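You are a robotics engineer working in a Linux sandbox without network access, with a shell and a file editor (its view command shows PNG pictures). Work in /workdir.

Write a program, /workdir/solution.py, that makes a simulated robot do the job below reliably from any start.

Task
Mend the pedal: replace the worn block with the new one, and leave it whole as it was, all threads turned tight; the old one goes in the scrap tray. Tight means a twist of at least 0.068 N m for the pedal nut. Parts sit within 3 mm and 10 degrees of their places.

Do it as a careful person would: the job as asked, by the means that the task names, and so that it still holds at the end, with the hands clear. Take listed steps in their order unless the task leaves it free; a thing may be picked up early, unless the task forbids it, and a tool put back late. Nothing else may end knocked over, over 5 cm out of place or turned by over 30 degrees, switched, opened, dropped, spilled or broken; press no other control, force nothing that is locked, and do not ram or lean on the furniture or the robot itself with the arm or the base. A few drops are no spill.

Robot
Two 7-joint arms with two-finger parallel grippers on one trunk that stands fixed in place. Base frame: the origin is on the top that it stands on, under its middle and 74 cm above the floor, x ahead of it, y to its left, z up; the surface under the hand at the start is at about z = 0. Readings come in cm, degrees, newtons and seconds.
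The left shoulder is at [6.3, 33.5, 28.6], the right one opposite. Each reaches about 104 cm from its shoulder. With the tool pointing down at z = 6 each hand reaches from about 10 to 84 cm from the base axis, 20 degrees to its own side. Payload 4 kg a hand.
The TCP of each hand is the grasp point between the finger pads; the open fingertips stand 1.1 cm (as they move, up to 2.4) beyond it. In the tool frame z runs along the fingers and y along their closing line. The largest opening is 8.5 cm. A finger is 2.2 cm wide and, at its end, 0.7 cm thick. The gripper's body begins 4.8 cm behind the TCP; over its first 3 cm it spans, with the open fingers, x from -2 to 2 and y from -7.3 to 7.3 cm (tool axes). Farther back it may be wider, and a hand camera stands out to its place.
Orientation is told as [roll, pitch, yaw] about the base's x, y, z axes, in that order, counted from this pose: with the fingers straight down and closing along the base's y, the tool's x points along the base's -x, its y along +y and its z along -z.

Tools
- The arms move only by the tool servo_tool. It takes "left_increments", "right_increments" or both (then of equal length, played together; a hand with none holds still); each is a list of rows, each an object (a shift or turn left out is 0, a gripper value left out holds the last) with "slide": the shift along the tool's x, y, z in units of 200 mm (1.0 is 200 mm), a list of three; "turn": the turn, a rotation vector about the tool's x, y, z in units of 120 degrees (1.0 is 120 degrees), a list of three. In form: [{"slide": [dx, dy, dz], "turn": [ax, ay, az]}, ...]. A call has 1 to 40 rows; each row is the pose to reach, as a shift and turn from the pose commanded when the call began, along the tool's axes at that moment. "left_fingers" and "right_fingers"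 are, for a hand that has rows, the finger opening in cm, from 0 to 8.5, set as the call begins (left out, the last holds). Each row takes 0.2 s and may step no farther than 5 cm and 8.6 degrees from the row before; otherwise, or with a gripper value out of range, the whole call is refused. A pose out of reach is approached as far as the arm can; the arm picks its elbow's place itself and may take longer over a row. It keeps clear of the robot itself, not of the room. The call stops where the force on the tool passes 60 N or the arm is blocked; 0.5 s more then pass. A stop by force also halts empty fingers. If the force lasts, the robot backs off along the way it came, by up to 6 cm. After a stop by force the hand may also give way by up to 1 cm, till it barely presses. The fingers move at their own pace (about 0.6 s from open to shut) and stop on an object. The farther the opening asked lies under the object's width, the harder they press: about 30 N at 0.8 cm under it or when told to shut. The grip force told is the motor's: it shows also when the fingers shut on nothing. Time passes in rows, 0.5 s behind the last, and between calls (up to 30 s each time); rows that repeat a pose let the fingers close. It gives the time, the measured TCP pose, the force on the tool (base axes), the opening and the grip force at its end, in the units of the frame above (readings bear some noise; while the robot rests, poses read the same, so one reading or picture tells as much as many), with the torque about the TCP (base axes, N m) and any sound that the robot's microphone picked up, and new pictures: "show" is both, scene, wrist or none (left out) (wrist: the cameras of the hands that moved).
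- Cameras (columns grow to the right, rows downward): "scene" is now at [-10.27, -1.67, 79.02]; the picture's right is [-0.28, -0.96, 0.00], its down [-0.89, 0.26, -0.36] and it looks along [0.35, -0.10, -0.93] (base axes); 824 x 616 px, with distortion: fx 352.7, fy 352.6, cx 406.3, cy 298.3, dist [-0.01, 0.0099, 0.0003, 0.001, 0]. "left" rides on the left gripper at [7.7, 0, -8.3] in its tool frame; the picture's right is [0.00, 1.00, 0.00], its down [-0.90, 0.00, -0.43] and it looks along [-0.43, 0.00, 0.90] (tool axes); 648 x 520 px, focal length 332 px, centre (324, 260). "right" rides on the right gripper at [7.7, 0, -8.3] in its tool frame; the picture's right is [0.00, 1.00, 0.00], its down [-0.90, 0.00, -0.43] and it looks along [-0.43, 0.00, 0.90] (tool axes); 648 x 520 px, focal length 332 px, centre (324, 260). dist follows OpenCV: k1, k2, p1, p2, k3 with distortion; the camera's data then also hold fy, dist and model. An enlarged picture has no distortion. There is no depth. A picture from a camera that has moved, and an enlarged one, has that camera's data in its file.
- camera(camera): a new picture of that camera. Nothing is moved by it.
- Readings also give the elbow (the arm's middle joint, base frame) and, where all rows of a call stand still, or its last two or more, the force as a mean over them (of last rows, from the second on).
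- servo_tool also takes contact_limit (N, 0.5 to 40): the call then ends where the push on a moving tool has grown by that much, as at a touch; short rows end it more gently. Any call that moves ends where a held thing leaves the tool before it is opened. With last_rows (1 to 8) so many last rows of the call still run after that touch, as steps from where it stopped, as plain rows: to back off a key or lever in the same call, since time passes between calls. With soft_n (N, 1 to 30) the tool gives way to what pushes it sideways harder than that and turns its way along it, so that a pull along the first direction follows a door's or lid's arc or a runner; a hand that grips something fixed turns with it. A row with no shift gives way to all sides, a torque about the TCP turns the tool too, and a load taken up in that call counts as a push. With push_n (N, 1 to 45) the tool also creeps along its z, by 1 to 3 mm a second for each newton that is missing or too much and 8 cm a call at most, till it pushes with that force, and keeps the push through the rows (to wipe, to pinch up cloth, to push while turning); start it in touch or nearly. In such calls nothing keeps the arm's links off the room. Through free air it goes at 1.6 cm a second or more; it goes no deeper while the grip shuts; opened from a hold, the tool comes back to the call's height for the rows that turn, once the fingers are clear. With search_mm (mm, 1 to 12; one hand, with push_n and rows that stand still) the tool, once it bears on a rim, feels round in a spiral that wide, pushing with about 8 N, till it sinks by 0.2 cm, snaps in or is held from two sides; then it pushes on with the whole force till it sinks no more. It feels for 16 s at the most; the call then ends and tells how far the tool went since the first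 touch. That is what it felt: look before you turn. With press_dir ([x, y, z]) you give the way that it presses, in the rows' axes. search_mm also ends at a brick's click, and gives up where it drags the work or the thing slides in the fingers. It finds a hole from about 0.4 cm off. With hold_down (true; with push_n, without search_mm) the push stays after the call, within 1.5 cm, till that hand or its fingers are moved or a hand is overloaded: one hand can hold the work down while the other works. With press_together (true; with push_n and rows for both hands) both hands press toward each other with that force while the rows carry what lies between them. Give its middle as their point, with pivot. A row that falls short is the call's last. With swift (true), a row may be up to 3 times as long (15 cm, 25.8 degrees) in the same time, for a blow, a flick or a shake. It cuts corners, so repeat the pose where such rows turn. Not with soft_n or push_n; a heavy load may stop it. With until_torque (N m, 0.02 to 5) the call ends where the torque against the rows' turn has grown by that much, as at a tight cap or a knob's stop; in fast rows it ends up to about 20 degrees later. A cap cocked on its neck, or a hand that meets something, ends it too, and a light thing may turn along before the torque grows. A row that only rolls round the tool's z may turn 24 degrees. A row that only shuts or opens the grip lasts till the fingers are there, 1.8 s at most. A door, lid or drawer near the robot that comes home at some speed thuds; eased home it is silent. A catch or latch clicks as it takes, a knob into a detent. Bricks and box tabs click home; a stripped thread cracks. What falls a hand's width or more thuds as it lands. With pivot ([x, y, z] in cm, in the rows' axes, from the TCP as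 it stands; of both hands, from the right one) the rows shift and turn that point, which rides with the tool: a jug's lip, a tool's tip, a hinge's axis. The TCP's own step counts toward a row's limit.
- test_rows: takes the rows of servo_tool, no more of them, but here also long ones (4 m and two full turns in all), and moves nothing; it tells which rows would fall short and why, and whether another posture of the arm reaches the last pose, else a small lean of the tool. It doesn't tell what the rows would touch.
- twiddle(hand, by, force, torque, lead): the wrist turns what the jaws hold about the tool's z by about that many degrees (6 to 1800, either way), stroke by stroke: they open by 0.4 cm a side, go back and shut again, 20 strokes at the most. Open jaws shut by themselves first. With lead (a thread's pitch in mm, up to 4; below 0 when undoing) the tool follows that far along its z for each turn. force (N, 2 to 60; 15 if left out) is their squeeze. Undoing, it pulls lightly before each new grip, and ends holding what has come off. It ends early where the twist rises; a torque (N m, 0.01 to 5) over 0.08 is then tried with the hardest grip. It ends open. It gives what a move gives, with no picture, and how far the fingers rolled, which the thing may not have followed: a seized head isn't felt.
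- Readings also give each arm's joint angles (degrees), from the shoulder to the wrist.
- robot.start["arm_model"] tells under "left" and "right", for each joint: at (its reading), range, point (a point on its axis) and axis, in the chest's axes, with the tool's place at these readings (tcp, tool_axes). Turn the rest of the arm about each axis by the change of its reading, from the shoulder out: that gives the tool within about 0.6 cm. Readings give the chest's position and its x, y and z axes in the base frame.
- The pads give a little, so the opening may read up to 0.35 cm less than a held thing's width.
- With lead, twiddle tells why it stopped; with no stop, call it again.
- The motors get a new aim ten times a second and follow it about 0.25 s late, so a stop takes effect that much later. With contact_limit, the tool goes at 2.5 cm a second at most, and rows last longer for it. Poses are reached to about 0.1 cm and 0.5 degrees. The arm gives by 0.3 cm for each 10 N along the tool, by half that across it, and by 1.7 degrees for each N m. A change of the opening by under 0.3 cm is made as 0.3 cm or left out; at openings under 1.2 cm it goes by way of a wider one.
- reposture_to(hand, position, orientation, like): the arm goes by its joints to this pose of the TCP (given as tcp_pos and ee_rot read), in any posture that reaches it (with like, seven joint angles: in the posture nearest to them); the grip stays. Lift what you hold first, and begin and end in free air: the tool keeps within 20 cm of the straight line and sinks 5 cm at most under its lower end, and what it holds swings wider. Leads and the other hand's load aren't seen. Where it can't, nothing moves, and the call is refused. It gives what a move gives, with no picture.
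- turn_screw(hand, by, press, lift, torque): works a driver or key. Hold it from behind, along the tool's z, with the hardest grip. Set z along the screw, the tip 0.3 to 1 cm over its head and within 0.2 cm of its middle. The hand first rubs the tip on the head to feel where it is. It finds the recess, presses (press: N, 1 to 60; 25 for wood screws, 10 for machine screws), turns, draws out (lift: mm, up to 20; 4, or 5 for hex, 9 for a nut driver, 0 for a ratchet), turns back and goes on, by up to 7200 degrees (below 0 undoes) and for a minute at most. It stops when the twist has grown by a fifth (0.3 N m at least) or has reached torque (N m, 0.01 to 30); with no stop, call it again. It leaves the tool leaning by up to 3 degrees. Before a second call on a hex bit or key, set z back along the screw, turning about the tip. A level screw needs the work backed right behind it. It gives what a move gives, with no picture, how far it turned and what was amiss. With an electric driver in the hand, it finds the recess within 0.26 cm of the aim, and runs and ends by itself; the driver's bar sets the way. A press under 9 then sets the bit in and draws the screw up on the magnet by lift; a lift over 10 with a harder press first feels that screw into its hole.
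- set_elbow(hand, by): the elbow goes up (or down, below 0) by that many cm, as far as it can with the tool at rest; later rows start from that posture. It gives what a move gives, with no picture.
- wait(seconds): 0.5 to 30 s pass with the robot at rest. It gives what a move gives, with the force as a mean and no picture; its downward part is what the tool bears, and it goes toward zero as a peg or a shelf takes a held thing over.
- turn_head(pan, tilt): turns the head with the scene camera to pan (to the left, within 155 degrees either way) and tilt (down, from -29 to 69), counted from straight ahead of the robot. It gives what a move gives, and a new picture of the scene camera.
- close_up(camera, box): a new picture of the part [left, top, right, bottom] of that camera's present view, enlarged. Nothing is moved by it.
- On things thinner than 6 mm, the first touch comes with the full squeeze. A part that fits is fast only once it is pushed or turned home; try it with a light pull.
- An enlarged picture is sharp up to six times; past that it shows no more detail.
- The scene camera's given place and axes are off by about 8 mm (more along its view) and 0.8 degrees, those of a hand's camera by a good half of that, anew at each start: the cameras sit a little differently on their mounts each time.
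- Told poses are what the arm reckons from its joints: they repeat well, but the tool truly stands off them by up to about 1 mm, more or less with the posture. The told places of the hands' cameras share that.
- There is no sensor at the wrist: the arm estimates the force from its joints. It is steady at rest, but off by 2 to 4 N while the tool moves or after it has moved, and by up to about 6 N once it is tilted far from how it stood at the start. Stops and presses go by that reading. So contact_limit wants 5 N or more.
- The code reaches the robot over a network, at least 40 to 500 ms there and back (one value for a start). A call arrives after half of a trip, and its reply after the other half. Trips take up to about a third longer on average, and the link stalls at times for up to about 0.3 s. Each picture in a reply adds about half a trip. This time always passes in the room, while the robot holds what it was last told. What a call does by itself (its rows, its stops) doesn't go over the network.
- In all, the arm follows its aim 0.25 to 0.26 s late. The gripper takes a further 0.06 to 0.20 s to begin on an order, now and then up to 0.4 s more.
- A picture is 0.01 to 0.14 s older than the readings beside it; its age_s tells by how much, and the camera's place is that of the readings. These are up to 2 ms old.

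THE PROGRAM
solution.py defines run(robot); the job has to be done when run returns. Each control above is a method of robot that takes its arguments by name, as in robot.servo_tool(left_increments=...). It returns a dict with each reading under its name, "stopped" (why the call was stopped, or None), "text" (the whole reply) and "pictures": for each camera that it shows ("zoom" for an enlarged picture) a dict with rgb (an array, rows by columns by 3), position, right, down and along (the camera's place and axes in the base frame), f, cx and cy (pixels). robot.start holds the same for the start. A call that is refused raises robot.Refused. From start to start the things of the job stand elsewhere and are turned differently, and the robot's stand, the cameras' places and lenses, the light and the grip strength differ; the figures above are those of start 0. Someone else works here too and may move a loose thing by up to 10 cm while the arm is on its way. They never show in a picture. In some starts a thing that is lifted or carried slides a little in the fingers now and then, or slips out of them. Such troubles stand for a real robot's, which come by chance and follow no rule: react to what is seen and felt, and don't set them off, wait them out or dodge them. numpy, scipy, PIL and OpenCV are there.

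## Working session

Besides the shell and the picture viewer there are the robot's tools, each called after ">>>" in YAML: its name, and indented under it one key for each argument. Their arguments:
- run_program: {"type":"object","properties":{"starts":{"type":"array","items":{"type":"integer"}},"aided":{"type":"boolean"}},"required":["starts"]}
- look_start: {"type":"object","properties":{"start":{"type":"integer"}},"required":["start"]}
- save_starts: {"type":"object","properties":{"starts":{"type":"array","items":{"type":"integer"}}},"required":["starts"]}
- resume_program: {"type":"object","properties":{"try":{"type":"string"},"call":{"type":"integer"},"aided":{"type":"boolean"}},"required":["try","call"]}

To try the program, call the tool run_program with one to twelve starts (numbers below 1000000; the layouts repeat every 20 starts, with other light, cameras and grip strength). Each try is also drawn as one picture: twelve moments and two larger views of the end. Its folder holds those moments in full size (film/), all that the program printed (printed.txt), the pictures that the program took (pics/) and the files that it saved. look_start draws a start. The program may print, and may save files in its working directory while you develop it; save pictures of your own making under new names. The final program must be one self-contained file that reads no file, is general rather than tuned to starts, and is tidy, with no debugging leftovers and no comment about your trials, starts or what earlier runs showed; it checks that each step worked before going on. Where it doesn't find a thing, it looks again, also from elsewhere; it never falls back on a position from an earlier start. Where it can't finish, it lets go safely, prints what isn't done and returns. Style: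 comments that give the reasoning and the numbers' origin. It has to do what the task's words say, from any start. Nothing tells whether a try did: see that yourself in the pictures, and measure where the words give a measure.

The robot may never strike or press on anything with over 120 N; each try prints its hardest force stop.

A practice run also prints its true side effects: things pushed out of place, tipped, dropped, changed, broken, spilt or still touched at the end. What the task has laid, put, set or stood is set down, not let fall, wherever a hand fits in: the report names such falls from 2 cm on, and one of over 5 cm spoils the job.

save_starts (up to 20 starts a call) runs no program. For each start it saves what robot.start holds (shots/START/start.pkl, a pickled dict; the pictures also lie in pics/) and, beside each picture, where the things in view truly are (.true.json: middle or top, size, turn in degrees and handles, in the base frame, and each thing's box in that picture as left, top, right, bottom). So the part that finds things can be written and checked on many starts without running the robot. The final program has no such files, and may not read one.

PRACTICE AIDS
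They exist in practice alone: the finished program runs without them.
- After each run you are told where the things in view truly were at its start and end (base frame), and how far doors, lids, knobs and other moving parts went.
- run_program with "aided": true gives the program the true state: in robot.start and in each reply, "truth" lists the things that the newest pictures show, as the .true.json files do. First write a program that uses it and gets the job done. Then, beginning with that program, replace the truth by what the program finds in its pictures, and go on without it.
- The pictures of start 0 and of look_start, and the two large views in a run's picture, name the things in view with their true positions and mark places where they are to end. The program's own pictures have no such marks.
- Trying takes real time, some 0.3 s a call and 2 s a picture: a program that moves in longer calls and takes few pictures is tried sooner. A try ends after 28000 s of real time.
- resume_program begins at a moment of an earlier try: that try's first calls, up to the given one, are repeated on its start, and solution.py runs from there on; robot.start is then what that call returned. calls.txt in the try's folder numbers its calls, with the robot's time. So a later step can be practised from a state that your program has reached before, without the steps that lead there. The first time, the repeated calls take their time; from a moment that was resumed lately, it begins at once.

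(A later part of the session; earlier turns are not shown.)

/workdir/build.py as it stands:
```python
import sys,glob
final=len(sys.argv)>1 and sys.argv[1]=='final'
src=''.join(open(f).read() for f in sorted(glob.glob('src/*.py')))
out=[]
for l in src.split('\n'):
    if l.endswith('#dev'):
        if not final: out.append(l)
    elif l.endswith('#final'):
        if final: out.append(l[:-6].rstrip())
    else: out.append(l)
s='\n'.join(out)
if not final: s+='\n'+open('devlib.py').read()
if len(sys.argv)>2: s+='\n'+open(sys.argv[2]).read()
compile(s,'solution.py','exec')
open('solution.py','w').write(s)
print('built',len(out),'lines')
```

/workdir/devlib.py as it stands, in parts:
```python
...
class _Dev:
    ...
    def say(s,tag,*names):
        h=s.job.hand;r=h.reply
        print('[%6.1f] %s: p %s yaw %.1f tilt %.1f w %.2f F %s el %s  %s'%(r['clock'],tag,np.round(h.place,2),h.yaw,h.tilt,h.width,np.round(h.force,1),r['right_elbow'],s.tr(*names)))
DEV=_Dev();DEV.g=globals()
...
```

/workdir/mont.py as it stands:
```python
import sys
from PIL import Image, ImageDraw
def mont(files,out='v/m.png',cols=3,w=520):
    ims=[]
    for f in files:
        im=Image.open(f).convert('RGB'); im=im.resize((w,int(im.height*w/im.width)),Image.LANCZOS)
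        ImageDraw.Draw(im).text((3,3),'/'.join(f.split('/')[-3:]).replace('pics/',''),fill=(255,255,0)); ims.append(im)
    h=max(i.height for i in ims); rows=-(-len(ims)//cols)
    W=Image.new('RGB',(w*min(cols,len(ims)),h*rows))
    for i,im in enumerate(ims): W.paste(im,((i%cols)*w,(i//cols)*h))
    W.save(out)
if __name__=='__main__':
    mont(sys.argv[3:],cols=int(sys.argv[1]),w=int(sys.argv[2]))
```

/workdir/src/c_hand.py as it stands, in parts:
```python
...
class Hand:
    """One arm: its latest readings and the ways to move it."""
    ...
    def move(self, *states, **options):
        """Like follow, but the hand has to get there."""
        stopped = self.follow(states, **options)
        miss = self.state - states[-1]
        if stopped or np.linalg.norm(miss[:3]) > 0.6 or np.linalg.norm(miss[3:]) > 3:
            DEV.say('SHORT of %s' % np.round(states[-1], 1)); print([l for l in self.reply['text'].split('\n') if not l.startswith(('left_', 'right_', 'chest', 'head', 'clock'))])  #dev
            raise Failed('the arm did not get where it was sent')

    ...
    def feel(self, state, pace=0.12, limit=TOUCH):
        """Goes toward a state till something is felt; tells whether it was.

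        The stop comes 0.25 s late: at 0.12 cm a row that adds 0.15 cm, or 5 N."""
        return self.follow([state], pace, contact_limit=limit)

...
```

>>> run_program:
  starts: [0,6]
  aided: true

```text
start 0: the program ran to its end; ended at 562 s after 280 calls; force stops 0; side effects: ped nut1 is still touched; picture: runs/020_start0/film.png
truly, at the start (base frame, cm): rubber block middle [23.5, 11.3, 9.4], turned -90.0 degrees; new block middle [31.2, 9.4, 4.7], turned -78.0 degrees; end plate middle [23.5, 8.0, 13.3], turned -90.0 degrees; pedal nut middle [23.5, 11.3, 14.0], turned -90.0 degrees; pedal nut middle [23.5, 4.7, 14.0], turned -90.0 degrees; pedal cap middle [23.5, 8.0, 14.2], turned -90.0 degrees; worn block middle [23.5, 4.7, 9.4], turned -90.0 degrees; ped scrap top [23.0, -8.5, 1.3], turned -90.0 degrees; pedal leaflet middle [51.1, 2.3, 13.3], turned -91.0 degrees; scrap tray middle [23.0, -8.5, 2.3], turned -90.0 degrees; pedal body middle [23.5, 8.0, 7.5], turned -90.0 degrees
truly, at the end (base frame, cm): rubber block middle [23.5, 11.2, 9.4], turned -91.0 degrees; new block middle [23.5, 4.6, 9.4], turned -178.0 degrees; end plate middle [23.5, 7.9, 13.4], turned -90.0 degrees; pedal nut middle [19.5, 23.9, 1.5], turned -2.0 degrees; pedal nut middle [23.8, 4.7, 15.2], turned 82.0 degrees; pedal cap middle [17.5, 19.0, 1.6], turned -60.0 degrees; worn block middle [22.9, -8.3, 5.1], turned -90.0 degrees; ped scrap top [23.0, -8.5, 1.3], turned -90.0 degrees; pedal body middle [23.5, 7.9, 7.5], turned -90.0 degrees; pedal board middle [23.0, 8.0, 0.8], turned -90.0 degrees; scrap tray middle [23.0, -8.5, 2.3], turned -90.0 degrees; pedal leaflet middle [51.1, 2.3, 13.3], turned -91.0 degrees
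 16.55] yaw -8.5 tilt 0.0 w 1.00 F [ 0.  -2.6  1.7] el [23.91, -21.39, 64.8]  
[ 537.1] offered first nut: sunk 0.08, off [ 0.03 -0.12 -0.08 -0.09  0.05]: p [23.43  4.73 16.53] yaw -8.5 tilt -0.0 w 1.00 F [-0.7 -2.2  0.6] el [24.01, -21.53, 64.8]  pedal nut [19.5, 23.9, 1.5] y-2 t0 | pedal nut [23.5, 4.7, 14.6] y82 t0 | pedal body [23.5, 8.0, 7.5] y-90 t0
[ 542.0] early stop, expected 16.43: p [23.38  4.63 16.55] yaw -8.7 tilt -0.4 w 1.00 F [ 0.7 -0.6  0.8] el [23.79, -21.5, 64.99]  
[ 544.9] offered first nut: sunk 0.06, off [ 0.01  0.05 -0.06 -0.29 -0.25]: p [23.37  4.63 16.55] yaw -8.7 tilt -0.3 w 1.00 F [ 0.2 -1.7  2. ] el [23.8, -21.5, 65.01]  pedal nut [19.5, 23.9, 1.5] y-2 t0 | pedal nut [23.5, 4.6, 14.6] y81 t0 | pedal body [23.5, 7.9, 7.5] y-90 t0
[ 549.6] early stop, expected 16.43: p [23.1   4.74 16.61] yaw -8.7 tilt 0.2 w 1.00 F [ 0.4 -0.5  1.5] el [23.9, -21.3, 64.81]  
[ 552.5] offered first nut: sunk -0.01, off [-0.01  0.    0.01 -0.29  0.15]: p [23.09  4.76 16.62] yaw -8.7 tilt 0.1 w 1.00 F [ 0.6 -0.9  1.6] el [23.79, -21.52, 64.89]  pedal nut [19.5, 23.9, 1.5] y-2 t0 | pedal nut [23.2, 4.8, 14.7] y81 t0 | pedal body [23.5, 7.9, 7.5] y-90 t0
[ 557.1] early stop, expected 16.43: p [23.66  4.69 16.6 ] yaw -8.3 tilt -0.2 w 1.00 F [-0.4  0.8  1.6] el [24.0, -21.5, 64.79]  
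[ 560.2] offered first nut: sunk 0.00, off [-0.01  0.06 -0.    0.11 -0.15]: p [23.64  4.73 16.61] yaw -8.3 tilt -0.2 w 1.00 F [-0.1 -1.   1.1] el [24.01, -21.5, 64.78]  pedal nut [19.5, 23.9, 1.5] y-2 t0 | pedal nut [23.8, 4.7, 14.7] y82 t0 | pedal body [23.5, 7.9, 7.5] y-90 t0
Not done: the first nut does not go on.
Traceback (most recent call last):
  File "solution.py", line 1152, in run
    job.do()
    ~~~~~~^^
  File "solution.py", line 1143, in do
    self.screw_on(y)
    ~~~~~~~~~~~~~^^^
  File "solution.py", line 1087, in screw_on
    aim = self.offer(y, lambda: middle_yaw(self.pedal[:3, 3]) + first / 2, 0.18)
  File "solution.py", line 1064, in offer
    raise Failed(f'the {self.held} does not go on')
<run_path>.Failed: the first nut does not go on

rubber block [23.5, 11.2, 9.4] y-91 t0 | new block [23.5, 4.6, 9.4] y-178 t0 | end plate [23.5, 7.9, 13.4] y-90 t0 | pedal nut [19.5, 23.9, 1.5] y-2 t0 | pedal nut [23.8, 4.7, 15.2] y82 t0 | pedal cap [17.5, 19.0, 1.6] y-60 t0 | worn block [22.9, -8.3, 5.1] y-90 t0 | pedal body [23.5, 7.9, 7.5] y-90 t0 | pedal board [23.0, 8.0, 0.8] y-90 t0 | scrap tray [23.0, -8.5, 2.3] y-90 t0 | pedal leaflet [51.1, 2.3, 13.3] y-91 t0

start 6: the program ran to its end; ended at 333 s after 202 calls; force stops 0; side effects: none; picture: runs/020_start6/film.png
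truly, at the start (base frame, cm): rubber block middle [18.5, 1.3, 9.4], turned -90.0 degrees; new block middle [23.3, 18.4, 4.7], turned -88.0 degrees; end plate middle [18.5, -2.0, 13.3], turned -90.0 degrees; pedal nut middle [18.5, 1.3, 14.0], turned -90.0 degrees; pedal nut middle [18.5, -5.3, 14.0], turned -90.0 degrees; pedal cap middle [18.5, -2.0, 14.2], turned -90.0 degrees; worn block middle [18.5, -5.3, 9.4], turned -90.0 degrees; ped scrap top [18.0, -18.5, 1.3], turned -90.0 degrees; pedal leaflet middle [39.9, 5.6, 13.3], turned -91.0 degrees; scrap tray middle [18.0, -18.5, 2.3], turned -90.0 degrees; pedal body middle [18.5, -2.0, 7.5], turned -90.0 degrees
truly, at the end (base frame, cm): rubber block middle [18.5, 1.3, 9.4], turned -90.0 degrees; new block middle [23.3, 18.4, 4.7], turned -88.0 degrees; end plate middle [18.5, -2.0, 13.4], turned -90.0 degrees; pedal nut middle [16.5, 17.1, 1.5], turned 120.0 degrees; pedal nut middle [10.6, 6.0, 1.5], turned 61.0 degrees; pedal cap middle [12.5, 14.0, 1.6], turned -90.0 degrees; worn block middle [18.5, -5.3, 9.4], turned -90.0 degrees; ped scrap top [18.0, -18.5, 1.3], turned -90.0 degrees; pedal leaflet middle [39.9, 5.6, 13.3], turned -91.0 degrees; pedal body middle [18.5, -2.0, 7.5], turned -90.0 degrees; pedal board middle [18.0, -2.0, 0.8], turned -90.0 degrees; scrap tray middle [18.0, -18.5, 2.3], turned -90.0 degrees
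.    0. ] right hand would fall short: row 1, 2 (row 1: the arm would meet the other arm; short by 22.5 cm and 57.0 degrees; no clear posture reaches the last pose from here; it does with the tool turned by [0.0, 15.0, 0.0] degrees about the base axes)
   unreachable [20.6 30.   3.2  0.   0. ] right hand would fall short: row 1, 2 (row 1: the arm would meet the other arm; short by 22.1 cm and 0.0 degrees; no clear posture reaches the last pose from here; it does with the tool turned by [0.0, 15.0, 0.0] degrees about the base axes)
   unreachable [21.6 30.   3.2  0.   0. ] right hand would fall short: row 1, 2 (row 1: the arm would meet the other arm; short by 23.2 cm and 0.0 degrees; no clear posture reaches the last pose from here; it does with the tool turned by [0.0, 15.0, 0.0] degrees about the base axes)
   unreachable [22.6 30.   3.2  0.   0. ] right hand would fall short: row 1, 2 (row 1: the arm would meet the other arm; short by 23.1 cm and 0.0 degrees; no clear posture reaches the last pose from here; it does with the tool turned by [0.0, 15.0, 0.0] degrees about the base axes)
   unreachable [23.6 30.   3.2  0.   0. ] right hand would fall short: row 1, 2 (row 1: the arm would meet the other arm; short by 23.1 cm and 0.0 degrees; no clear posture reaches the last pose from here; it does with the tool turned by [0.0, 15.0, 0.0] degrees about the base axes)
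   unreachable [ 19.6  26.    3.2 -90.    0. ] right hand would fall short: row 1, 2 (row 1: the arm would meet the other arm; short by 16.5 cm and 46.0 degrees; no clear posture reaches the last pose from here; it does with the tool turned by [0.0, 15.0, 0.0] degrees about the base axes)
Not done: there is no place to put the end plate.
Traceback (most recent call last):
  File "solution.py", line 1152, in run
    job.do()
    ~~~~~~^^
  File "solution.py", line 1131, in do
    spot = self.choose_spot('end plate')
  File "solution.py", line 928, in choose_spot
    raise Failed(f'there is no place to put the {name}')
<run_path>.Failed: there is no place to put the end plate

rubber block [18.5, 1.3, 9.4] y-90 t0 | new block [23.3, 18.4, 4.7] y-88 t0 | end plate [18.5, -2.0, 13.4] y-90 t0 | pedal nut [16.5, 17.1, 1.5] y120 t0 | pedal nut [10.6, 6.0, 1.5] y61 t0 | pedal cap [12.5, 14.0, 1.6] y-90 t0 | worn block [18.5, -5.3, 9.4] y-90 t0 | pedal leaflet [39.9, 5.6, 13.3] y-91 t0 | pedal body [18.5, -2.0, 7.5] y-90 t0 | pedal board [18.0, -2.0, 0.8] y-90 t0 | scrap tray [18.0, -18.5, 2.3] y-90 t0
```

```bash
cd /workdir; sed -n '19,400p' runs/020_start0/printed.txt | sed -e 's/ el \[[^]]*\]//' -e 's/pedal body \[23.5, 8.0, 7.5\] y-90 t0//' | cut -c1-200 | head -150
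```

```text
[  31.0] touched cap, error 0.02: p [23.53  8.01 17.32] yaw -90.6 tilt -0.0 w 0.00 F [-0.8 -0.1  2.3]  
      fit#17 TRAY q 0.92 seen 1.00 at [22.93 -8.34  0.91] yaw -0.2 tilt 0.0
      fit#18 BLOCK q 1.00 seen 1.00 at [31.14  9.41  0.91] yaw 12.0 tilt 0.0
   spot for cap [ 17.5  19.    3.3 -60.    0. ] room 2.6 bare 4.5
      fit#19 PEDAL q 1.00 seen 0.82 at [23.5   8.02  0.92] yaw 0.0 tilt 0.0
      pedal truth 
[  44.8] closed on cap: p [23.49  8.01 16.24] yaw -90.1 tilt 0.1 w 2.60 F [-0.8  0.9  2.5]  
   HEARD ['heard: pop']
[  47.3] lifted cap: p [23.48  8.01 18.47] yaw -90.0 tilt 0.1 w 2.60 F [-0.2  0.5  0.3]  pedal cap [23.5, 8.0, 16.5] y-90 t0 | 
      fit#20 CAP q 0.93 seen 0.77 at [23.48  7.96 15.69] yaw -90.0 tilt 0.2
      fit#21 CAP q 0.93 seen 0.77 at [23.48  7.97 15.67] yaw -90.0 tilt 2.3
      in hand before [ 0.   -0.    2.72] rot [ 0.  0. -0.]
      in hand fit [-0.06  0.    2.78] rot [0.  0.1 0. ]
      in hand free [-0.05  0.    2.8 ] rot [0.  2.2 0. ]
      truth pedal cap [23.5, 8.0, 16.5] y-90 t0
[  54.9] set down cap: p [17.51 19.03  3.63] yaw -59.8 tilt -0.1 w 2.60 F [-0.6  0.5  2.4]  
      fit#22 CAP q 0.98 seen 1.00 at [17.55 19.01  0.86] yaw -60.3 tilt 0.0
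      truth pedal cap [17.5, 19.0, 1.6] y-60 t0
      fit#23 TRAY q 0.93 seen 1.00 at [22.96 -8.35  0.91] yaw -0.3 tilt 0.0
      fit#24 BLOCK q 1.00 seen 1.00 at [31.15  9.41  0.91] yaw 12.6 tilt 0.0
   spot for first nut [ 28.5  23.    3.3 -30.    0. ] room 2.1 bare 3.1
      fit#25 PEDAL q 1.00 seen 0.83 at [23.49  8.02  0.92] yaw -0.0 tilt 0.0
      pedal truth 
[  76.1]    undo 1: p [23.49  4.7  16.06] yaw 0.2 tilt -0.1 w 1.00 F [ 0.1 -1.   1.3]  pedal nut [23.5, 11.3, 14.0] y-90 t0 | pedal nut [23.5, 4.7, 14.1] y90 t0
[  80.2]    back, off [-0.07  0.08  0.02  0.2   0.1 ]: p [23.42  4.8  16.09] yaw -179.8 tilt 0.1 w 1.72 F [ 0.  -1.1  1. ]  
[  84.2]    undo 2: p [23.44  4.69 16.16] yaw 0.4 tilt -0.1 w 1.00 F [-1.7 -1.2  1. ]  pedal nut [23.5, 11.3, 14.0] y-90 t0 | pedal nut [23.5, 4.7, 14.1] y-90 t0
[  88.6]    back, off [0.02 0.03 0.03 0.2  0.1 ]: p [23.51  4.75 16.15] yaw -179.8 tilt 0.1 w 1.72 F [-0.9  0.4  0.9]  
[  92.9]    undo 3: p [23.46  4.68 16.21] yaw 0.3 tilt -0.2 w 1.00 F [-0.5 -1.5  0.4]  pedal nut [23.5, 11.3, 14.0] y-90 t0 | pedal nut [23.5, 4.7, 14.2] y90 t0
[  96.9]    back, off [-0.   -0.03  0.02  0.    0.2 ]: p [23.49  4.69 16.19] yaw -180.0 tilt 0.2 w 1.72 F [ 0.4 -0.1  0.9]  
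[ 101.2]    undo 4: p [23.5   4.69 16.2 ] yaw 0.3 tilt -0.1 w 1.00 F [1.2 0.3 1.6]  pedal nut [23.5, 11.3, 14.0] y-90 t0 | pedal nut [23.5, 4.7, 14.2] y-90 t0
[ 105.2]    back, off [-0.01  0.05 -0.    0.2   0.1 ]: p [23.48  4.77 16.22] yaw -179.8 tilt 0.1 w 1.72 F [-1.5 -0.4  1.2]  
[ 109.4]    undo 5: p [23.5   4.71 16.31] yaw 0.4 tilt -0.1 w 1.00 F [ 2.4 -1.3  1. ]  pedal nut [23.5, 11.3, 14.0] y-90 t0 | pedal nut [23.5, 4.7, 14.3] y91 t0
[ 113.5]    back, off [-0.04  0.03  0.02  0.3   0.1 ]: p [23.45  4.75 16.29] yaw -179.7 tilt 0.1 w 1.72 F [-0.3  0.   1. ]  
[ 117.5]    undo 6: p [23.5   4.7  16.35] yaw 0.2 tilt -0.3 w 1.00 F [-0.9 -0.1  0.6]  pedal nut [23.5, 11.3, 14.0] y-90 t0 | pedal nut [23.5, 4.7, 14.3] y-90 t0
[ 121.5]    back, off [-0.02  0.04  0.03 -0.2   0.2 ]: p [23.47  4.76 16.35] yaw -180.2 tilt 0.2 w 1.72 F [-0.7  0.4  0.6]  
[ 125.7]    undo 7: p [23.53  4.73 16.35] yaw 0.2 tilt -0.3 w 1.00 F [ 1.9 -0.8  1.7]  pedal nut [23.5, 11.3, 14.0] y-90 t0 | pedal nut [23.5, 4.7, 14.4] y90 t0
[ 129.7]    back, off [-0.07  0.02 -0.    0.3   0.3 ]: p [23.42  4.74 16.37] yaw -179.7 tilt 0.3 w 1.72 F [-0.8 -0.1  2.3]  
[ 134.2]    undo 8: p [23.53  4.73 16.4 ] yaw 0.2 tilt -0.4 w 1.00 F [ 1.5 -2.1  1.4]  pedal nut [23.5, 11.3, 14.0] y-90 t0 | pedal nut [23.5, 4.7, 14.4] y-90 t0
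[ 138.2]    back, off [-0.01  0.02  0.05  0.2   0.  ]: p [23.48  4.74 16.47] yaw -179.8 tilt 0.0 w 1.72 F [-0.6 -0.9  1.7]  
[ 142.4]    undo 9: p [23.54  4.75 16.51] yaw 0.4 tilt -0.1 w 1.00 F [ 2.8 -2.2  1.4]  pedal nut [23.5, 11.3, 14.0] y-90 t0 | pedal nut [23.5, 4.7, 14.5] y90 t0
      pull dz 0.01 dF -4.5
[ 148.7]    back, off [-0.    0.03 -0.03  0.4   0.  ]: p [23.49  4.75 16.44] yaw -179.6 tilt 0.0 w 1.72 F [-0.3 -0.5  2.7]  
[ 152.7]    undo 10: p [23.45  4.73 16.56] yaw 0.3 tilt -0.4 w 1.00 F [-1.5 -0.8  1.1]  pedal nut [23.5, 11.3, 14.0] y-90 t0 | pedal nut [23.5, 4.7, 14.5] y-89 t0
      pull dz 0.01 dF -5.5
[ 158.9]    back, off [-0.07  0.03  0.02  0.2   0.3 ]: p [23.42  4.75 16.54] yaw -179.8 tilt 0.3 w 1.72 F [-0.3  1.2  1. ]  
[ 163.0]    undo 11: p [23.51  4.74 16.6 ] yaw 0.3 tilt -0.1 w 1.00 F [0.4 0.5 2.1]  pedal nut [23.5, 11.3, 14.0] y-90 t0 | pedal nut [23.5, 4.7, 14.6] y90 t0
      pull dz 0.00 dF -5.9
[ 169.4]    back, off [-0.02  0.03  0.03  0.1   0.2 ]: p [23.47  4.75 16.6 ] yaw -179.9 tilt 0.2 w 1.72 F [-2.1  0.6  0.6]  
[ 173.7]    undo 12: p [23.47  4.74 16.63] yaw 0.2 tilt -0.3 w 1.00 F [-0.5  0.4 -0.4]  pedal nut [23.5, 11.3, 14.0] y-90 t0 | pedal nut [23.5, 4.7, 14.6] y-90 t0
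      pull dz 0.00 dF -5.8
[ 180.0]    back, off [-0.03  0.02  0.01  0.2   0.1 ]: p [23.46  4.74 16.63] yaw -179.8 tilt 0.1 w 1.72 F [-0.1  0.6  1. ]  
[ 184.1]    undo 13: p [23.49  4.77 16.72] yaw 0.3 tilt -0.2 w 1.00 F [ 0.1 -0.3  0.5]  pedal nut [23.5, 11.3, 14.0] y-90 t0 | pedal nut [23.5, 4.8, 14.7] y90 t0
      pull dz 0.15 dF -0.0
      fit#26 NUT q 1.00 seen 0.56 at [23.47  4.74 16.56] yaw 0.4 tilt 0.2
      fit#27 NUT q 1.00 seen 0.56 at [23.42  4.74 16.62] yaw -0.0 tilt 0.2
      in hand before [ 0.01 -0.04  2.55] rot [-0.3  0.2 -0. ]
      in hand fit [ 0.02 -0.01  2.51] rot [-0.3  0.4 -0.2]
      in hand free [ 0.06 -0.    2.45] rot [-0.3  0.4  0.2]
      truth pedal nut [23.5, 11.3, 14.0] y-90 t0 | pedal nut [23.5, 4.8, 17.1] y90 t0
[ 196.2] set down first nut: p [28.57 23.03  3.44] yaw -29.8 tilt -0.2 w 1.00 F [-0.6 -0.2  0.9]  
      fit#28 NUT q 0.88 seen 1.00 at [28.58 23.03  0.94] yaw -30.0 tilt 0.0
      truth pedal nut [23.5, 11.3, 14.0] y-90 t0 | pedal nut [28.6, 23.0, 1.5] y60 t0
      fit#29 TRAY q 0.85 seen 1.00 at [22.91 -8.33  0.91] yaw 0.1 tilt 0.0
      fit#30 BLOCK q 1.00 seen 1.00 at [31.15  9.42  0.91] yaw 12.1 tilt 0.0
   spot for second nut [ 19.5  24.    3.3 -90.    0. ] room 2.6 bare 3.1
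      fit#31 PEDAL q 0.97 seen 0.74 at [23.45  8.    0.92] yaw 0.1 tilt 0.0
      pedal truth 
[ 217.9]    undo 1: p [23.49 11.3  16.08] yaw -0.4 tilt 0.0 w 1.00 F [-1.1 -0.2  1.4]  pedal nut [23.5, 11.3, 14.1] y89 t0 | pedal nut [28.6, 23.0, 1.5] y60 t0
[ 221.9]    back, off [ 0.04 -0.03  0.01 -0.39 -0.2 ]: p [23.49 11.27 16.08] yaw -180.3 tilt -0.2 w 1.72 F [ 0.5 -0.1  0.5]  
[ 226.3]    undo 2: p [23.49 11.32 16.16] yaw -0.2 tilt 0.3 w 1.00 F [-2.4  0.1 -0.1]  pedal nut [23.5, 11.3, 14.1] y-91 t0 | pedal nut [28.6, 23.0, 1.5] y60 t0
[ 230.4]    back, off [-0.04  0.01 -0.03 -0.29 -0.3 ]: p [23.41 11.31 16.09] yaw -180.2 tilt -0.3 w 1.72 F [-0.4 -0.1  0.5]  
[ 234.5]    undo 3: p [23.48 11.33 16.17] yaw -0.2 tilt 0.3 w 1.00 F [-1.   0.   1.5]  pedal nut [23.5, 11.3, 14.2] y89 t0 | pedal nut [28.6, 23.0, 1.5] y60 t0
[ 238.7]    back, off [ 0.04  0.04 -0.01 -0.29 -0.3 ]: p [23.49 11.34 16.16] yaw -180.2 tilt -0.3 w 1.72 F [0.5 0.2 1.2]  
[ 243.0]    undo 4: p [23.49 11.32 16.19] yaw -0.4 tilt 0.0 w 1.00 F [-0.6 -0.4  0.2]  pedal nut [23.5, 11.3, 14.2] y-91 t0 | pedal nut [28.6, 23.0, 1.5] y60 t0
[ 247.1]    back, off [ 0.07 -0.01  0.02 -0.49 -0.2 ]: p [23.52 11.29 16.24] yaw -180.4 tilt -0.2 w 1.72 F [-0.4 -0.5  1.6]  
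[ 251.2]    undo 5: p [23.45 11.31 16.27] yaw -0.2 tilt 0.1 w 1.00 F [-0.5  0.1  1.6]  pedal nut [23.5, 11.3, 14.3] y89 t0 | pedal nut [28.6, 23.0, 1.5] y60 t0
[ 255.3]    back, off [ 0.04  0.03  0.01 -0.19 -0.2 ]: p [23.49 11.33 16.28] yaw -180.1 tilt -0.2 w 1.72 F [-0.4 -0.6  1.3]  
[ 259.6]    undo 6: p [23.48 11.32 16.35] yaw -0.3 tilt 0.2 w 1.00 F [-0.2  0.3  1. ]  pedal nut [23.5, 11.3, 14.3] y-91 t0 | pedal nut [28.6, 23.0, 1.5] y60 t0
[ 263.7]    back, off [ 0.07 -0.04 -0.07 -0.29 -0.4 ]: p [23.52 11.26 16.25] yaw -180.2 tilt -0.4 w 1.72 F [-0.6 -0.9  1.3]  
[ 267.7]    undo 7: p [23.51 11.33 16.36] yaw -0.1 tilt 0.2 w 1.00 F [-1.5  0.7  0.7]  pedal nut [23.5, 11.3, 14.4] y89 t0 | pedal nut [28.6, 23.0, 1.5] y60 t0
[ 271.8]    back, off [ 0.11  0.04 -0.05 -0.29 -0.3 ]: p [23.56 11.34 16.32] yaw -180.2 tilt -0.3 w 1.72 F [-0.3  0.4  1.2]  
[ 273.6]    mended, off [-0.01 -0.   -0.04  0.31  0.1 ]: p [23.44 11.3  16.33] yaw -179.6 tilt 0.1 w 1.72 F [-1.   0.3  1.2]  
[ 277.7]    undo 8: p [23.53 11.33 16.38] yaw 0.5 tilt -0.2 w 1.00 F [2.  0.9 1.3]  pedal nut [23.5, 11.3, 14.4] y-90 t0 | pedal nut [28.6, 23.0, 1.5] y60 t0
[ 282.2]    back, off [ 0.   -0.03 -0.04  0.02 -0.1 ]: p [23.45 11.27 16.38] yaw -179.9 tilt -0.1 w 1.72 F [-0.1 -0.1  0.8]  
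[ 286.6]    undo 9: p [23.5  11.3  16.43] yaw 0.6 tilt -0.1 w 1.00 F [ 2.9 -0.5  1.6]  pedal nut [23.5, 11.3, 14.5] y90 t0 | pedal nut [28.6, 23.0, 1.5] y60 t0
      pull dz 0.00 dF -3.8
[ 292.8]    back, off [-0.03 -0.   -0.03  0.22 -0.2 ]: p [23.42 11.3  16.44] yaw -179.7 tilt -0.2 w 1.72 F [-1.3 -0.4  1.9]  
[ 296.9]    undo 10: p [23.46 11.32 16.47] yaw 0.5 tilt -0.0 w 1.00 F [-0.8  0.8  1. ]  pedal nut [23.5, 11.3, 14.5] y-90 t0 | pedal nut [28.6, 23.0, 1.5] y60 t0
      pull dz 0.00 dF -5.3
[ 303.2]    back, off [-0.01 -0.02 -0.03  0.01  0.  ]: p [23.44 11.28 16.49] yaw -179.9 tilt 0.0 w 1.72 F [0.2 0.5 0.5]  
[ 307.5]    undo 11: p [23.45 11.31 16.56] yaw 0.4 tilt -0.1 w 1.00 F [-0.2  0.8  1.6]  pedal nut [23.5, 11.3, 14.6] y90 t0 | pedal nut [28.6, 23.0, 1.5] y60 t0
      pull dz 0.00 dF -5.2
[ 313.8]    back, off [-0.01 -0.01 -0.01  0.21 -0.2 ]: p [23.44 11.29 16.56] yaw -179.7 tilt -0.2 w 1.72 F [-0.6  0.4  1.1]  
[ 318.1]    undo 12: p [23.46 11.29 16.65] yaw 0.4 tilt 0.0 w 1.00 F [1.  0.2 1.3]  pedal nut [23.5, 11.3, 14.6] y-90 t0 | pedal nut [28.6, 23.0, 1.5] y60 t0
      pull dz 0.00 dF -4.6
[ 324.4]    back, off [-0.07 -0.05  0.03  0.11 -0.1 ]: p [23.38 11.25 16.65] yaw -179.8 tilt -0.1 w 1.72 F [0.  0.3 0.3]  
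[ 328.5]    undo 13: p [23.46 11.29 16.62] yaw 0.5 tilt 0.0 w 1.00 F [ 0.  -0.2  2.3]  pedal nut [23.4, 11.3, 14.6] y90 t0 | pedal nut [28.6, 23.0, 1.5] y60 t0
      pull dz 0.21 dF -1.3
      fit#32 NUT q 0.85 seen 0.56 at [23.27 11.25 16.54] yaw 1.5 tilt 0.1
      fit#33 NUT q 0.85 seen 0.56 at [23.24 11.25 16.58] yaw 0.1 tilt 0.2
      in hand before [0.01 0.02 2.45] rot [-0.1  0.   0. ]
      in hand fit [0.13 0.02 2.43] rot [-0.1  0.1 -1.1]
      in hand free [0.16 0.02 2.39] rot [-0.1  0.2  0.3]
      truth pedal nut [23.3, 11.3, 17.0] y90 t0 | pedal nut [28.6, 23.0, 1.5] y60 t0
[ 341.5] early stop, expected 3.45: p [19.46 23.94  3.9 ] yaw -91.4 tilt -0.3 w 1.00 F [-0.2  0.   2.3]  
[ 344.5] set down second nut: p [19.46 23.9   3.9 ] yaw -91.4 tilt -0.2 w 1.00 F [-0.3 -0.4  0.8]  
      fit#34 NUT q 0.92 seen 1.00 at [19.49 24.2   1.43] yaw -94.0 tilt 0.0
      truth pedal nut [19.5, 23.9, 1.5] y-2 t0 | pedal nut [28.6, 23.0, 1.5] y60 t0
      fit#35 TRAY q 0.92 seen 1.00 at [22.88 -8.33  0.92] yaw 0.1 tilt 0.0
      fit#36 BLOCK q 1.00 seen 1.00 at [31.13  9.41  0.91] yaw 11.7 tilt 0.0
   unreachable [ 22.5  37.    3.2 -90.    0. ] right hand would fall short: row 1 (row 1: joint 4 at its end (1 is at the shoulder); short by 1.7 cm and 4.0 degrees; another posture of the arm reaches
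   unreachable [  22.5   37.     3.2 -180.     0. ] right hand would fall short: row 1 (row 1: joint 4 at its end (1 is at the shoulder); short by 1.7 cm and 9.0 degrees; another posture of the arm re
   unreachable [ 21.5  37.    3.2 -90.    0. ] right hand would fall short: row 1 (row 1: joint 4 at its end (1 is at the shoulder); short by 1.2 cm and 3.0 degrees; another posture of the arm reaches
   unreachable [  21.5   37.     3.2 -180.     0. ] right hand would fall short: row 1 (row 1: joint 4 at its end (1 is at the shoulder); short by 1.2 cm and 6.0 degrees; another posture of the arm re
   unreachable [ 20.5  37.    3.2 -90.    0. ] right hand would fall short: row 1 (row 1: joint 4 at its end (1 is at the shoulder); short by 1.1 cm and 3.0 degrees; another posture of the arm reaches
   unreachable [  20.5   37.     3.2 -180.     0. ] right hand would fall short: row 1 (row 1: joint 4 at its end (1 is at the shoulder); short by 1.0 cm and 5.0 degrees; another posture of the arm re
   spot for end plate [  24.5   27.     3.2 -180.     0. ] room 2.5 bare 4.2
      fit#37 PEDAL q 1.00 seen 0.83 at [23.47  8.01  0.92] yaw 0.2 tilt 0.0
      pedal truth 
[ 363.3] closed on end plate: p [23.49  8.07 15.19] yaw -89.5 tilt -0.1 w 3.40 F [-1.  -0.6  1.8]  
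[ 366.0] lifted end plate: p [23.62  8.07 17.66] yaw -89.5 tilt -0.1 w 3.40 F [-1.1 -0.1  0.7]  end plate [23.6, 8.0, 15.9] y-90 t2 | 
      fit#38 PLATE q 0.96 seen 0.85 at [23.64  7.99 15.71] yaw -89.7 tilt 0.5
      fit#39 PLATE q 0.96 seen 0.85 at [23.64  8.   15.72] yaw -89.8 tilt 0.7
      in hand before [-0.06  0.    1.97] rot [-0.  0. -0.]
      in hand fit [-0.07  0.01  1.95] rot [-0.2  0.2  0.2]
      in hand free [-0.07  0.01  1.94] rot [-0.4  0.2  0.3]
      truth end plate [23.6, 8.0, 15.8] y-90 t2
[ 375.4] set down end plate: p [24.57 27.    3.23] yaw -179.7 tilt -0.1 w 3.40 F [ 0.9 -0.1  2.5]  
      fit#40 PLATE q 0.95 seen 1.00 at [24.54 27.09  0.93] yaw 180.0 tilt 0.0
      truth end plate [24.5, 27.1, 1.1] y180 t0
      fit#41 TRAY q 0.91 seen 1.00 at [22.91 -8.33  0.92] yaw 0.0 tilt 0.0
      fit#42 PEDAL q 1.00 seen 0.83 at [23.49  7.97  0.92] yaw 0.2 tilt 0.0
      pedal truth 
[ 395.1] closed on worn block: p [23.49  4.64 13.63] yaw -89.7 tilt 0.3 w 2.32 F [-1.  -0.3  1. ]  
[ 399.2] lifted worn block: p [23.53  4.7  23.7 ] yaw -89.8 tilt 0.3 w 2.32 F [ 0.3 -0.9  0. ]  rubber block [23.5, 11.3, 9.4] y-90 t0 | new block [31.2, 9.4, 4.7] y-78 t0 | worn block [23.5, 4.7, 19.
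      fit#43 BLOCK q 0.19 seen 0.65 at [23.57  4.8  15.68] yaw -89.8 tilt 0.7
      fit#44 BLOCK q 0.19 seen 0.65 at [23.57  4.71 15.6 ] yaw -89.8 tilt 0.6
      in hand before [-0.01 -0.    8.01] rot [-0.  0.  0.]
      in hand fit [0.06 0.   8.02] rot [ 0.1  0.4 -0. ]
      in hand free [-0.03  0.    8.1 ] rot [ 0.1  0.2 -0. ]
      truth rubber block [23.5, 11.3, 9.4] y-90 t0 | new block [31.2, 9.4, 4.7] y-78 t0 | worn block [23.5, 4.7, 19.5] y-90 t0
[ 406.3] set down worn block: p [22.92 -8.31  9.35] yaw -89.7 tilt -0.2 w 2.32 F [ 0.  -0.4  2.4]  
      fit#45 BLOCK q 0.22 seen 1.00 at [22.93 -8.32  1.33] yaw -84.6 tilt 0.0
      truth rubber block [23.5, 11.3, 9.4] y-90 t0 | new block [31.2, 9.4, 4.7] y-78 t0 | worn block [22.9, -8.3, 5.1] y-90 t0
      fit#46 BLOCK q 0.87 seen 1.00 at [31.16  9.39  0.92] yaw 12.2 tilt 0.0
      truth rubber block [23.5, 11.3, 9.4] y-90 t0 | new block [31.2, 9.4, 4.7] y-78 t0 | worn block [22.9, -8.3, 5.1] y-90 t0
      fit#47 BLOCK q 0.80 seen 1.00 at [31.17  9.4   0.93] yaw 12.4 tilt 0.0
      truth rubber block [23.5, 11.3, 9.4] y-90 t0 | new block [31.2, 9.4, 4.7] y-78 t0 | worn block [22.9, -8.3, 5.1] y-90 t0
[ 420.9] closed on new block: p [31.2   9.42  8.91] yaw 12.4 tilt -0.2 w 2.32 F [ 0.1 -0.3  1.3]  
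      fit#48 BLOCK q 0.73 seen 0.65 at [31.18  9.39  3.36] yaw 12.5 tilt 0.5
```

```bash
cd /workdir; sed -n '169,400p' runs/020_start0/printed.txt | sed -e 's/ el \[[^]]*\]//' -e 's/pedal body \[23.5, 8.0, 7.5\] y-90 t0//' -e 's/rubber block \[23.5, 11.3, 9.4\] y-90 t0//' | cut -c1-230 | head -62; grep -n -E "^[0-9]+ 3[34][0-9]\." runs/020_start0/calls.txt
```

```text
      fit#49 BLOCK q 0.69 seen 0.65 at [31.22  9.38  3.26] yaw 12.6 tilt 1.1
      in hand before [0.06 0.   7.98] rot [0. 0. 0.]
      in hand fit [-0.   -0.02  8.  ] rot [ 0.3  0.4 -0.1]
      in hand free [-0.04 -0.04  8.1 ] rot [ 0.4  0.9 -0.2]
      truth  | new block [31.2, 9.4, 7.2] y-78 t1 | worn block [22.9, -8.3, 5.1] y-90 t0
      fit#50 PEDAL q 0.99 seen 0.84 at [23.47  8.02  0.92] yaw 0.1 tilt 0.0
      pedal truth 
      fit#51 BLOCK q 0.69 seen 0.65 at [23.49  4.67 15.66] yaw -89.5 tilt 0.0
      fit#52 BLOCK q 0.66 seen 0.66 at [23.48  4.63 15.56] yaw -89.5 tilt 0.6
      in hand before [-0.   -0.02  8.  ] rot [ 0.3  0.4 -0.1]
      in hand fit [ 0.   -0.02  8.04] rot [ 0.3  0.5 -0.2]
      in hand free [-0.04 -0.03  8.14] rot [ 0.4  1.1 -0.2]
      truth  | new block [23.5, 4.7, 19.5] y-180 t0 | worn block [22.9, -8.3, 5.1] y-90 t0
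[ 433.0] early stop, expected 21.25: p [23.52  4.8  21.94] yaw -90.2 tilt -0.6 w 2.32 F [ 0.1 -1.2  1.5]  
[ 435.9] offered new block: sunk 0.33, off [-0.    0.02 -0.33 -0.18 -0.09]: p [23.49  4.81 21.92] yaw -90.2 tilt -0.6 w 2.32 F [0.2 0.1 0.5]   | new block [23.5, 4.8, 17.7] y180 t1 | worn block [22.9, -8.3, 5.1] y-90 t0 | 
[ 440.8] early stop, expected 21.25: p [23.47  5.01 22.12] yaw -89.9 tilt -0.8 w 2.32 F [-0.1  0.8  2.4]  
[ 443.7] offered new block: sunk 0.15, off [ 0.1   0.08 -0.15  0.02 -0.09]: p [23.59  5.01 22.1 ] yaw -90.0 tilt -0.6 w 2.32 F [ 0.2 -0.1  1.1]   | new block [23.6, 5.0, 17.9] y180 t1 | worn block [22.9, -8.3, 5.1] y-90 t0 | 
[ 449.9] offered new block: sunk 1.26, off [-0.02  0.03 -1.26  0.02 -0.09]: p [23.47  4.68 20.99] yaw -90.0 tilt -0.6 w 2.32 F [-0.5  0.5  1.3]   | new block [23.5, 4.7, 16.8] y180 t1 | worn block [22.9, -8.3, 5.1] y-90 t0 | 
[ 456.5] seated new block: over home -0.08: p [23.51  4.7  13.57] yaw -90.0 tilt -0.1 w 2.32 F [0.1 0.  2.1]   | new block [23.5, 4.7, 9.4] y-180 t0 | worn block [22.9, -8.3, 5.1] y-90 t0 | 
      fit#53 PLATE q 0.96 seen 1.00 at [24.53 27.1   0.94] yaw 180.0 tilt 0.0
      truth end plate [24.5, 27.1, 1.1] y180 t0
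      fit#54 PLATE q 0.94 seen 1.00 at [24.52 27.09  0.91] yaw 180.0 tilt 0.0
      truth end plate [24.5, 27.1, 1.1] y180 t0
[ 470.7] touched ground at 0.93: p [24.45 27.08  2.99] yaw -180.2 tilt -0.2 w 5.00 F [-0.6 -1.2  1.1]  
[ 472.0] closed on end plate: p [24.47 27.11  3.23] yaw -180.2 tilt -0.1 w 3.40 F [ 0.1 -1.5  3.4]  
      fit#55 PLATE q 0.96 seen 0.88 at [24.53 27.08  3.14] yaw -179.5 tilt 0.4
      fit#56 PLATE q 0.96 seen 0.88 at [24.53 27.08  3.14] yaw -179.5 tilt 0.5
      in hand before [0.05 0.   2.3 ] rot [0. 0. 0.]
      in hand fit [0.07 0.01 2.3 ] rot [-0.   0.4 -0.2]
      in hand free [0.07 0.01 2.3 ] rot [-0.1  0.4 -0.2]
      truth end plate [24.5, 27.1, 3.3] y-180 t1
      fit#57 PEDAL q 1.00 seen 0.81 at [23.48  8.    0.92] yaw 0.2 tilt 0.0
      pedal truth 
      fit#58 PLATE q 0.97 seen 0.88 at [23.42  7.89 15.73] yaw -90.1 tilt 0.2
      fit#59 PLATE q 0.97 seen 0.88 at [23.42  7.89 15.73] yaw -90.1 tilt 0.2
      in hand before [0.07 0.01 2.3 ] rot [-0.   0.4 -0.2]
      in hand fit [0.04 0.02 2.29] rot [-0.   0.4 -0.2]
      in hand free [0.05 0.02 2.29] rot [-0.   0.5 -0.2]
      truth end plate [23.4, 7.9, 15.9] y-90 t0
[ 485.0] offered end plate: sunk 0.94, off [ 0.01  0.04 -0.94  0.1   0.03]: p [23.46  8.02 15.57] yaw -89.9 tilt -0.4 w 3.40 F [1.3 0.  2.3]  end plate [23.5, 8.0, 13.4] y-90 t0 | 
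[ 485.0] seated end plate: over home 0.06: p [23.46  8.02 15.57] yaw -89.9 tilt -0.4 w 3.40 F [1.3 0.  2.3]  end plate [23.5, 8.0, 13.4] y-90 t0 | 
      fit#60 NUT q 0.85 seen 1.00 at [28.57 23.03  0.95] yaw -30.3 tilt 0.0
      truth pedal nut [19.5, 23.9, 1.5] y-2 t0 | pedal nut [28.6, 23.0, 1.5] y60 t0
      fit#61 NUT q 0.92 seen 1.00 at [28.57 23.02  0.96] yaw -30.3 tilt 0.0
      truth pedal nut [19.5, 23.9, 1.5] y-2 t0 | pedal nut [28.6, 23.0, 1.5] y60 t0
[ 498.0] touched ground at 0.89: p [28.61 23.06  3.26] yaw -30.3 tilt 0.2 w 2.68 F [-0.3 -0.5  2.7]  
[ 499.5] closed on first nut: p [28.55 23.1   3.32] yaw -30.3 tilt 0.0 w 1.00 F [0.3 0.1 2. ]  
      fit#62 NUT q 1.00 seen 0.54 at [28.62 22.97  3.35] yaw -30.1 tilt 0.1
      fit#63 NUT q 1.00 seen 0.54 at [28.59 22.99  3.41] yaw -30.1 tilt 1.1
      in hand before [-0.06  0.    2.43] rot [-0.  0.  0.]
      in hand fit [-0.1   0.01  2.41] rot [ 0.   0.  -0.2]
      in hand free [-0.06  0.01  2.35] rot [ 0.  -1.1 -0.2]
      truth pedal nut [19.5, 23.9, 1.5] y-2 t0 | pedal nut [28.6, 23.0, 3.9] y60 t0
      fit#64 PEDAL q 0.86 seen 0.63 at [23.48  7.99  0.92] yaw 0.2 tilt 0.0
      pedal truth 
      fit#65 NUT q 0.73 seen 0.62 at [23.49  4.74 15.74] yaw 53.3 tilt 0.1
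      fit#66 NUT q 0.79 seen 0.60 at [23.43  4.7  15.81] yaw 54.6 tilt 1.2
      in hand before [-0.1   0.01  2.41] rot [ 0.   0.  -0.2]
      in hand fit [-0.11 -0.01  2.4 ] rot [ -0.    0.  -30.9]
      in hand free [-0.05 -0.02  2.33] rot [ -0.6   1.1 -32.2]
      truth pedal nut [19.5, 23.9, 1.5] y-2 t0 | pedal nut [23.5, 4.7, 16.3] y113 t0
[ 511.5] early stop, expected 16.43: p [23.39  4.67 16.54] yaw -8.4 tilt 0.2 w 1.00 F [ 0.1 -0.8  1.9]  
128:128 331.7 s servo_tool
129:129 333.1 s servo_tool
130:130 333.3 s close_up
131:131 338.2 s servo_tool
132:132 339.7 s servo_tool
133:133 341.5 s servo_tool
134:134 342.5 s servo_tool
135:135 344.5 s servo_tool
136:136 345.8 s servo_tool
137:137 347.5 s servo_tool
138:138 347.7 s close_up
```

```bash
cd /workdir; python3 mont.py 4 480 runs/020_start0/f0{20,26,32,38,43,45,46,47,48}_*.jpg runs/020_start0/f05[0-9]_PEDAL.jpg; ls runs/020_start0/f0[5-9]*
```

```text
runs/020_start0/f050_PEDAL.jpg
runs/020_start0/f051_BLOCK.jpg
runs/020_start0/f052_BLOCK.jpg
runs/020_start0/f053_PLATE.jpg
runs/020_start0/f054_PLATE.jpg
runs/020_start0/f055_PLATE.jpg
runs/020_start0/f056_PLATE.jpg
runs/020_start0/f057_PEDAL.jpg
runs/020_start0/f058_PLATE.jpg
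runs/020_start0/f059_PLATE.jpg
runs/020_start0/f060_NUT.jpg
runs/020_start0/f061_NUT.jpg
runs/020_start0/f062_NUT.jpg
runs/020_start0/f063_NUT.jpg
runs/020_start0/f064_PEDAL.jpg
runs/020_start0/f065_NUT.jpg
runs/020_start0/f066_NUT.jpg
```

View /workdir/v/m.png

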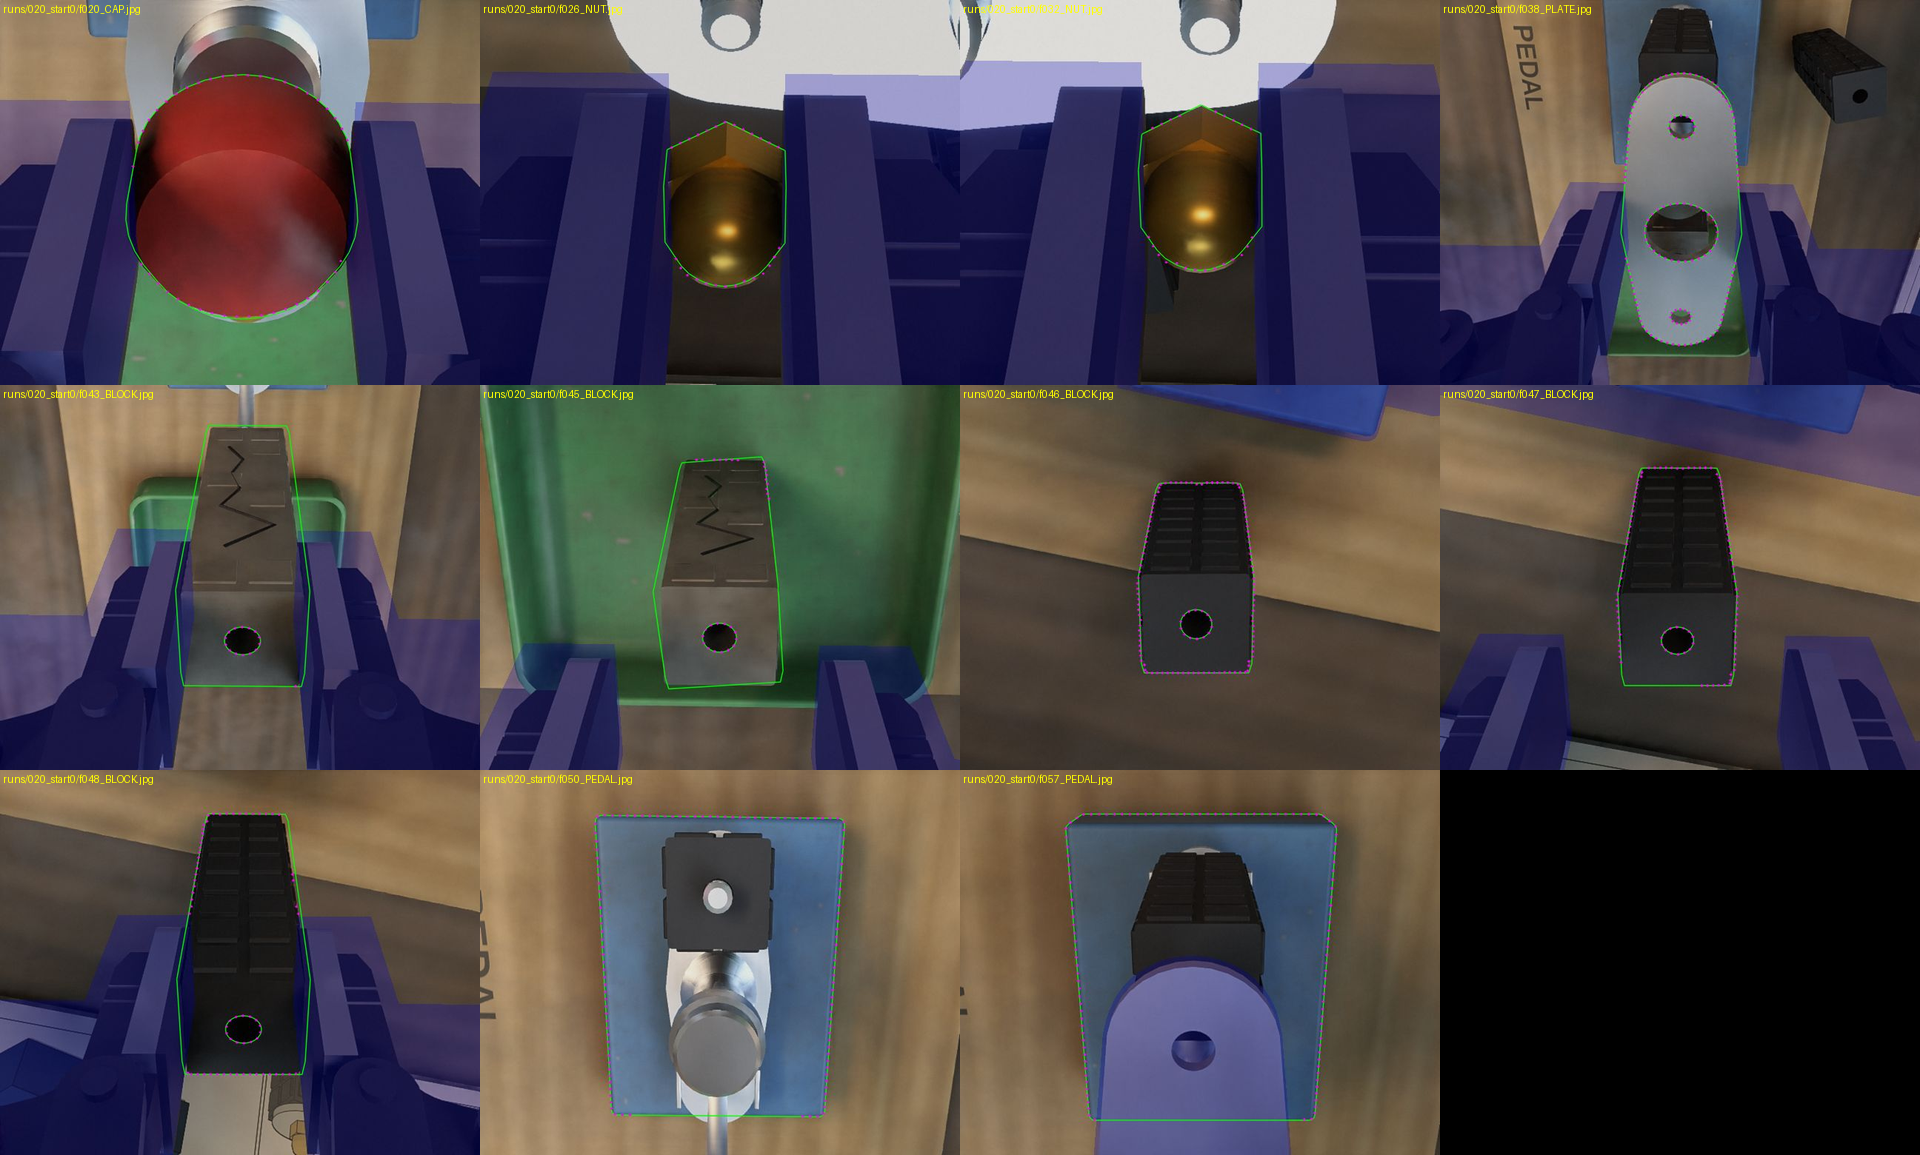

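```bash
cd /workdir; cat > /tmp/x.py <<'E'
def run(robot):
    h=Hand(robot,'right');DEV.job=type('J',(),{'hand':h})
    DEV.say('start','nut')
    s=h.state.copy();s[2]=3.45
    print(h.feel(s+(0,0,.6,0,0),pace=.5));DEV.say('a','nut')
    for k in range(3):
        print(h.feel(s-(0,0,1.6,0,0)));DEV.say('b','nut')
    for lim in (5,6,7,8):
        for pace in (.12,.4):
            n=0;out=[]
            for k in range(4):
                h.move(s+(0,0,3+k*4,0,0));h.move(s+(0,0,3.5+k*4,0,0));f0=h.force[2];z0=h.place[2]
                st=h.feel(s+(0,0,2+k*4,0,0),pace=pace,limit=lim);out.append((st,round(z0-h.place[2],2),round(f0,1),round(h.force[2],1)))
            print(lim,pace,out)
E
python3 build.py dev /tmp/x.py
```

```text
built 1157 lines
```

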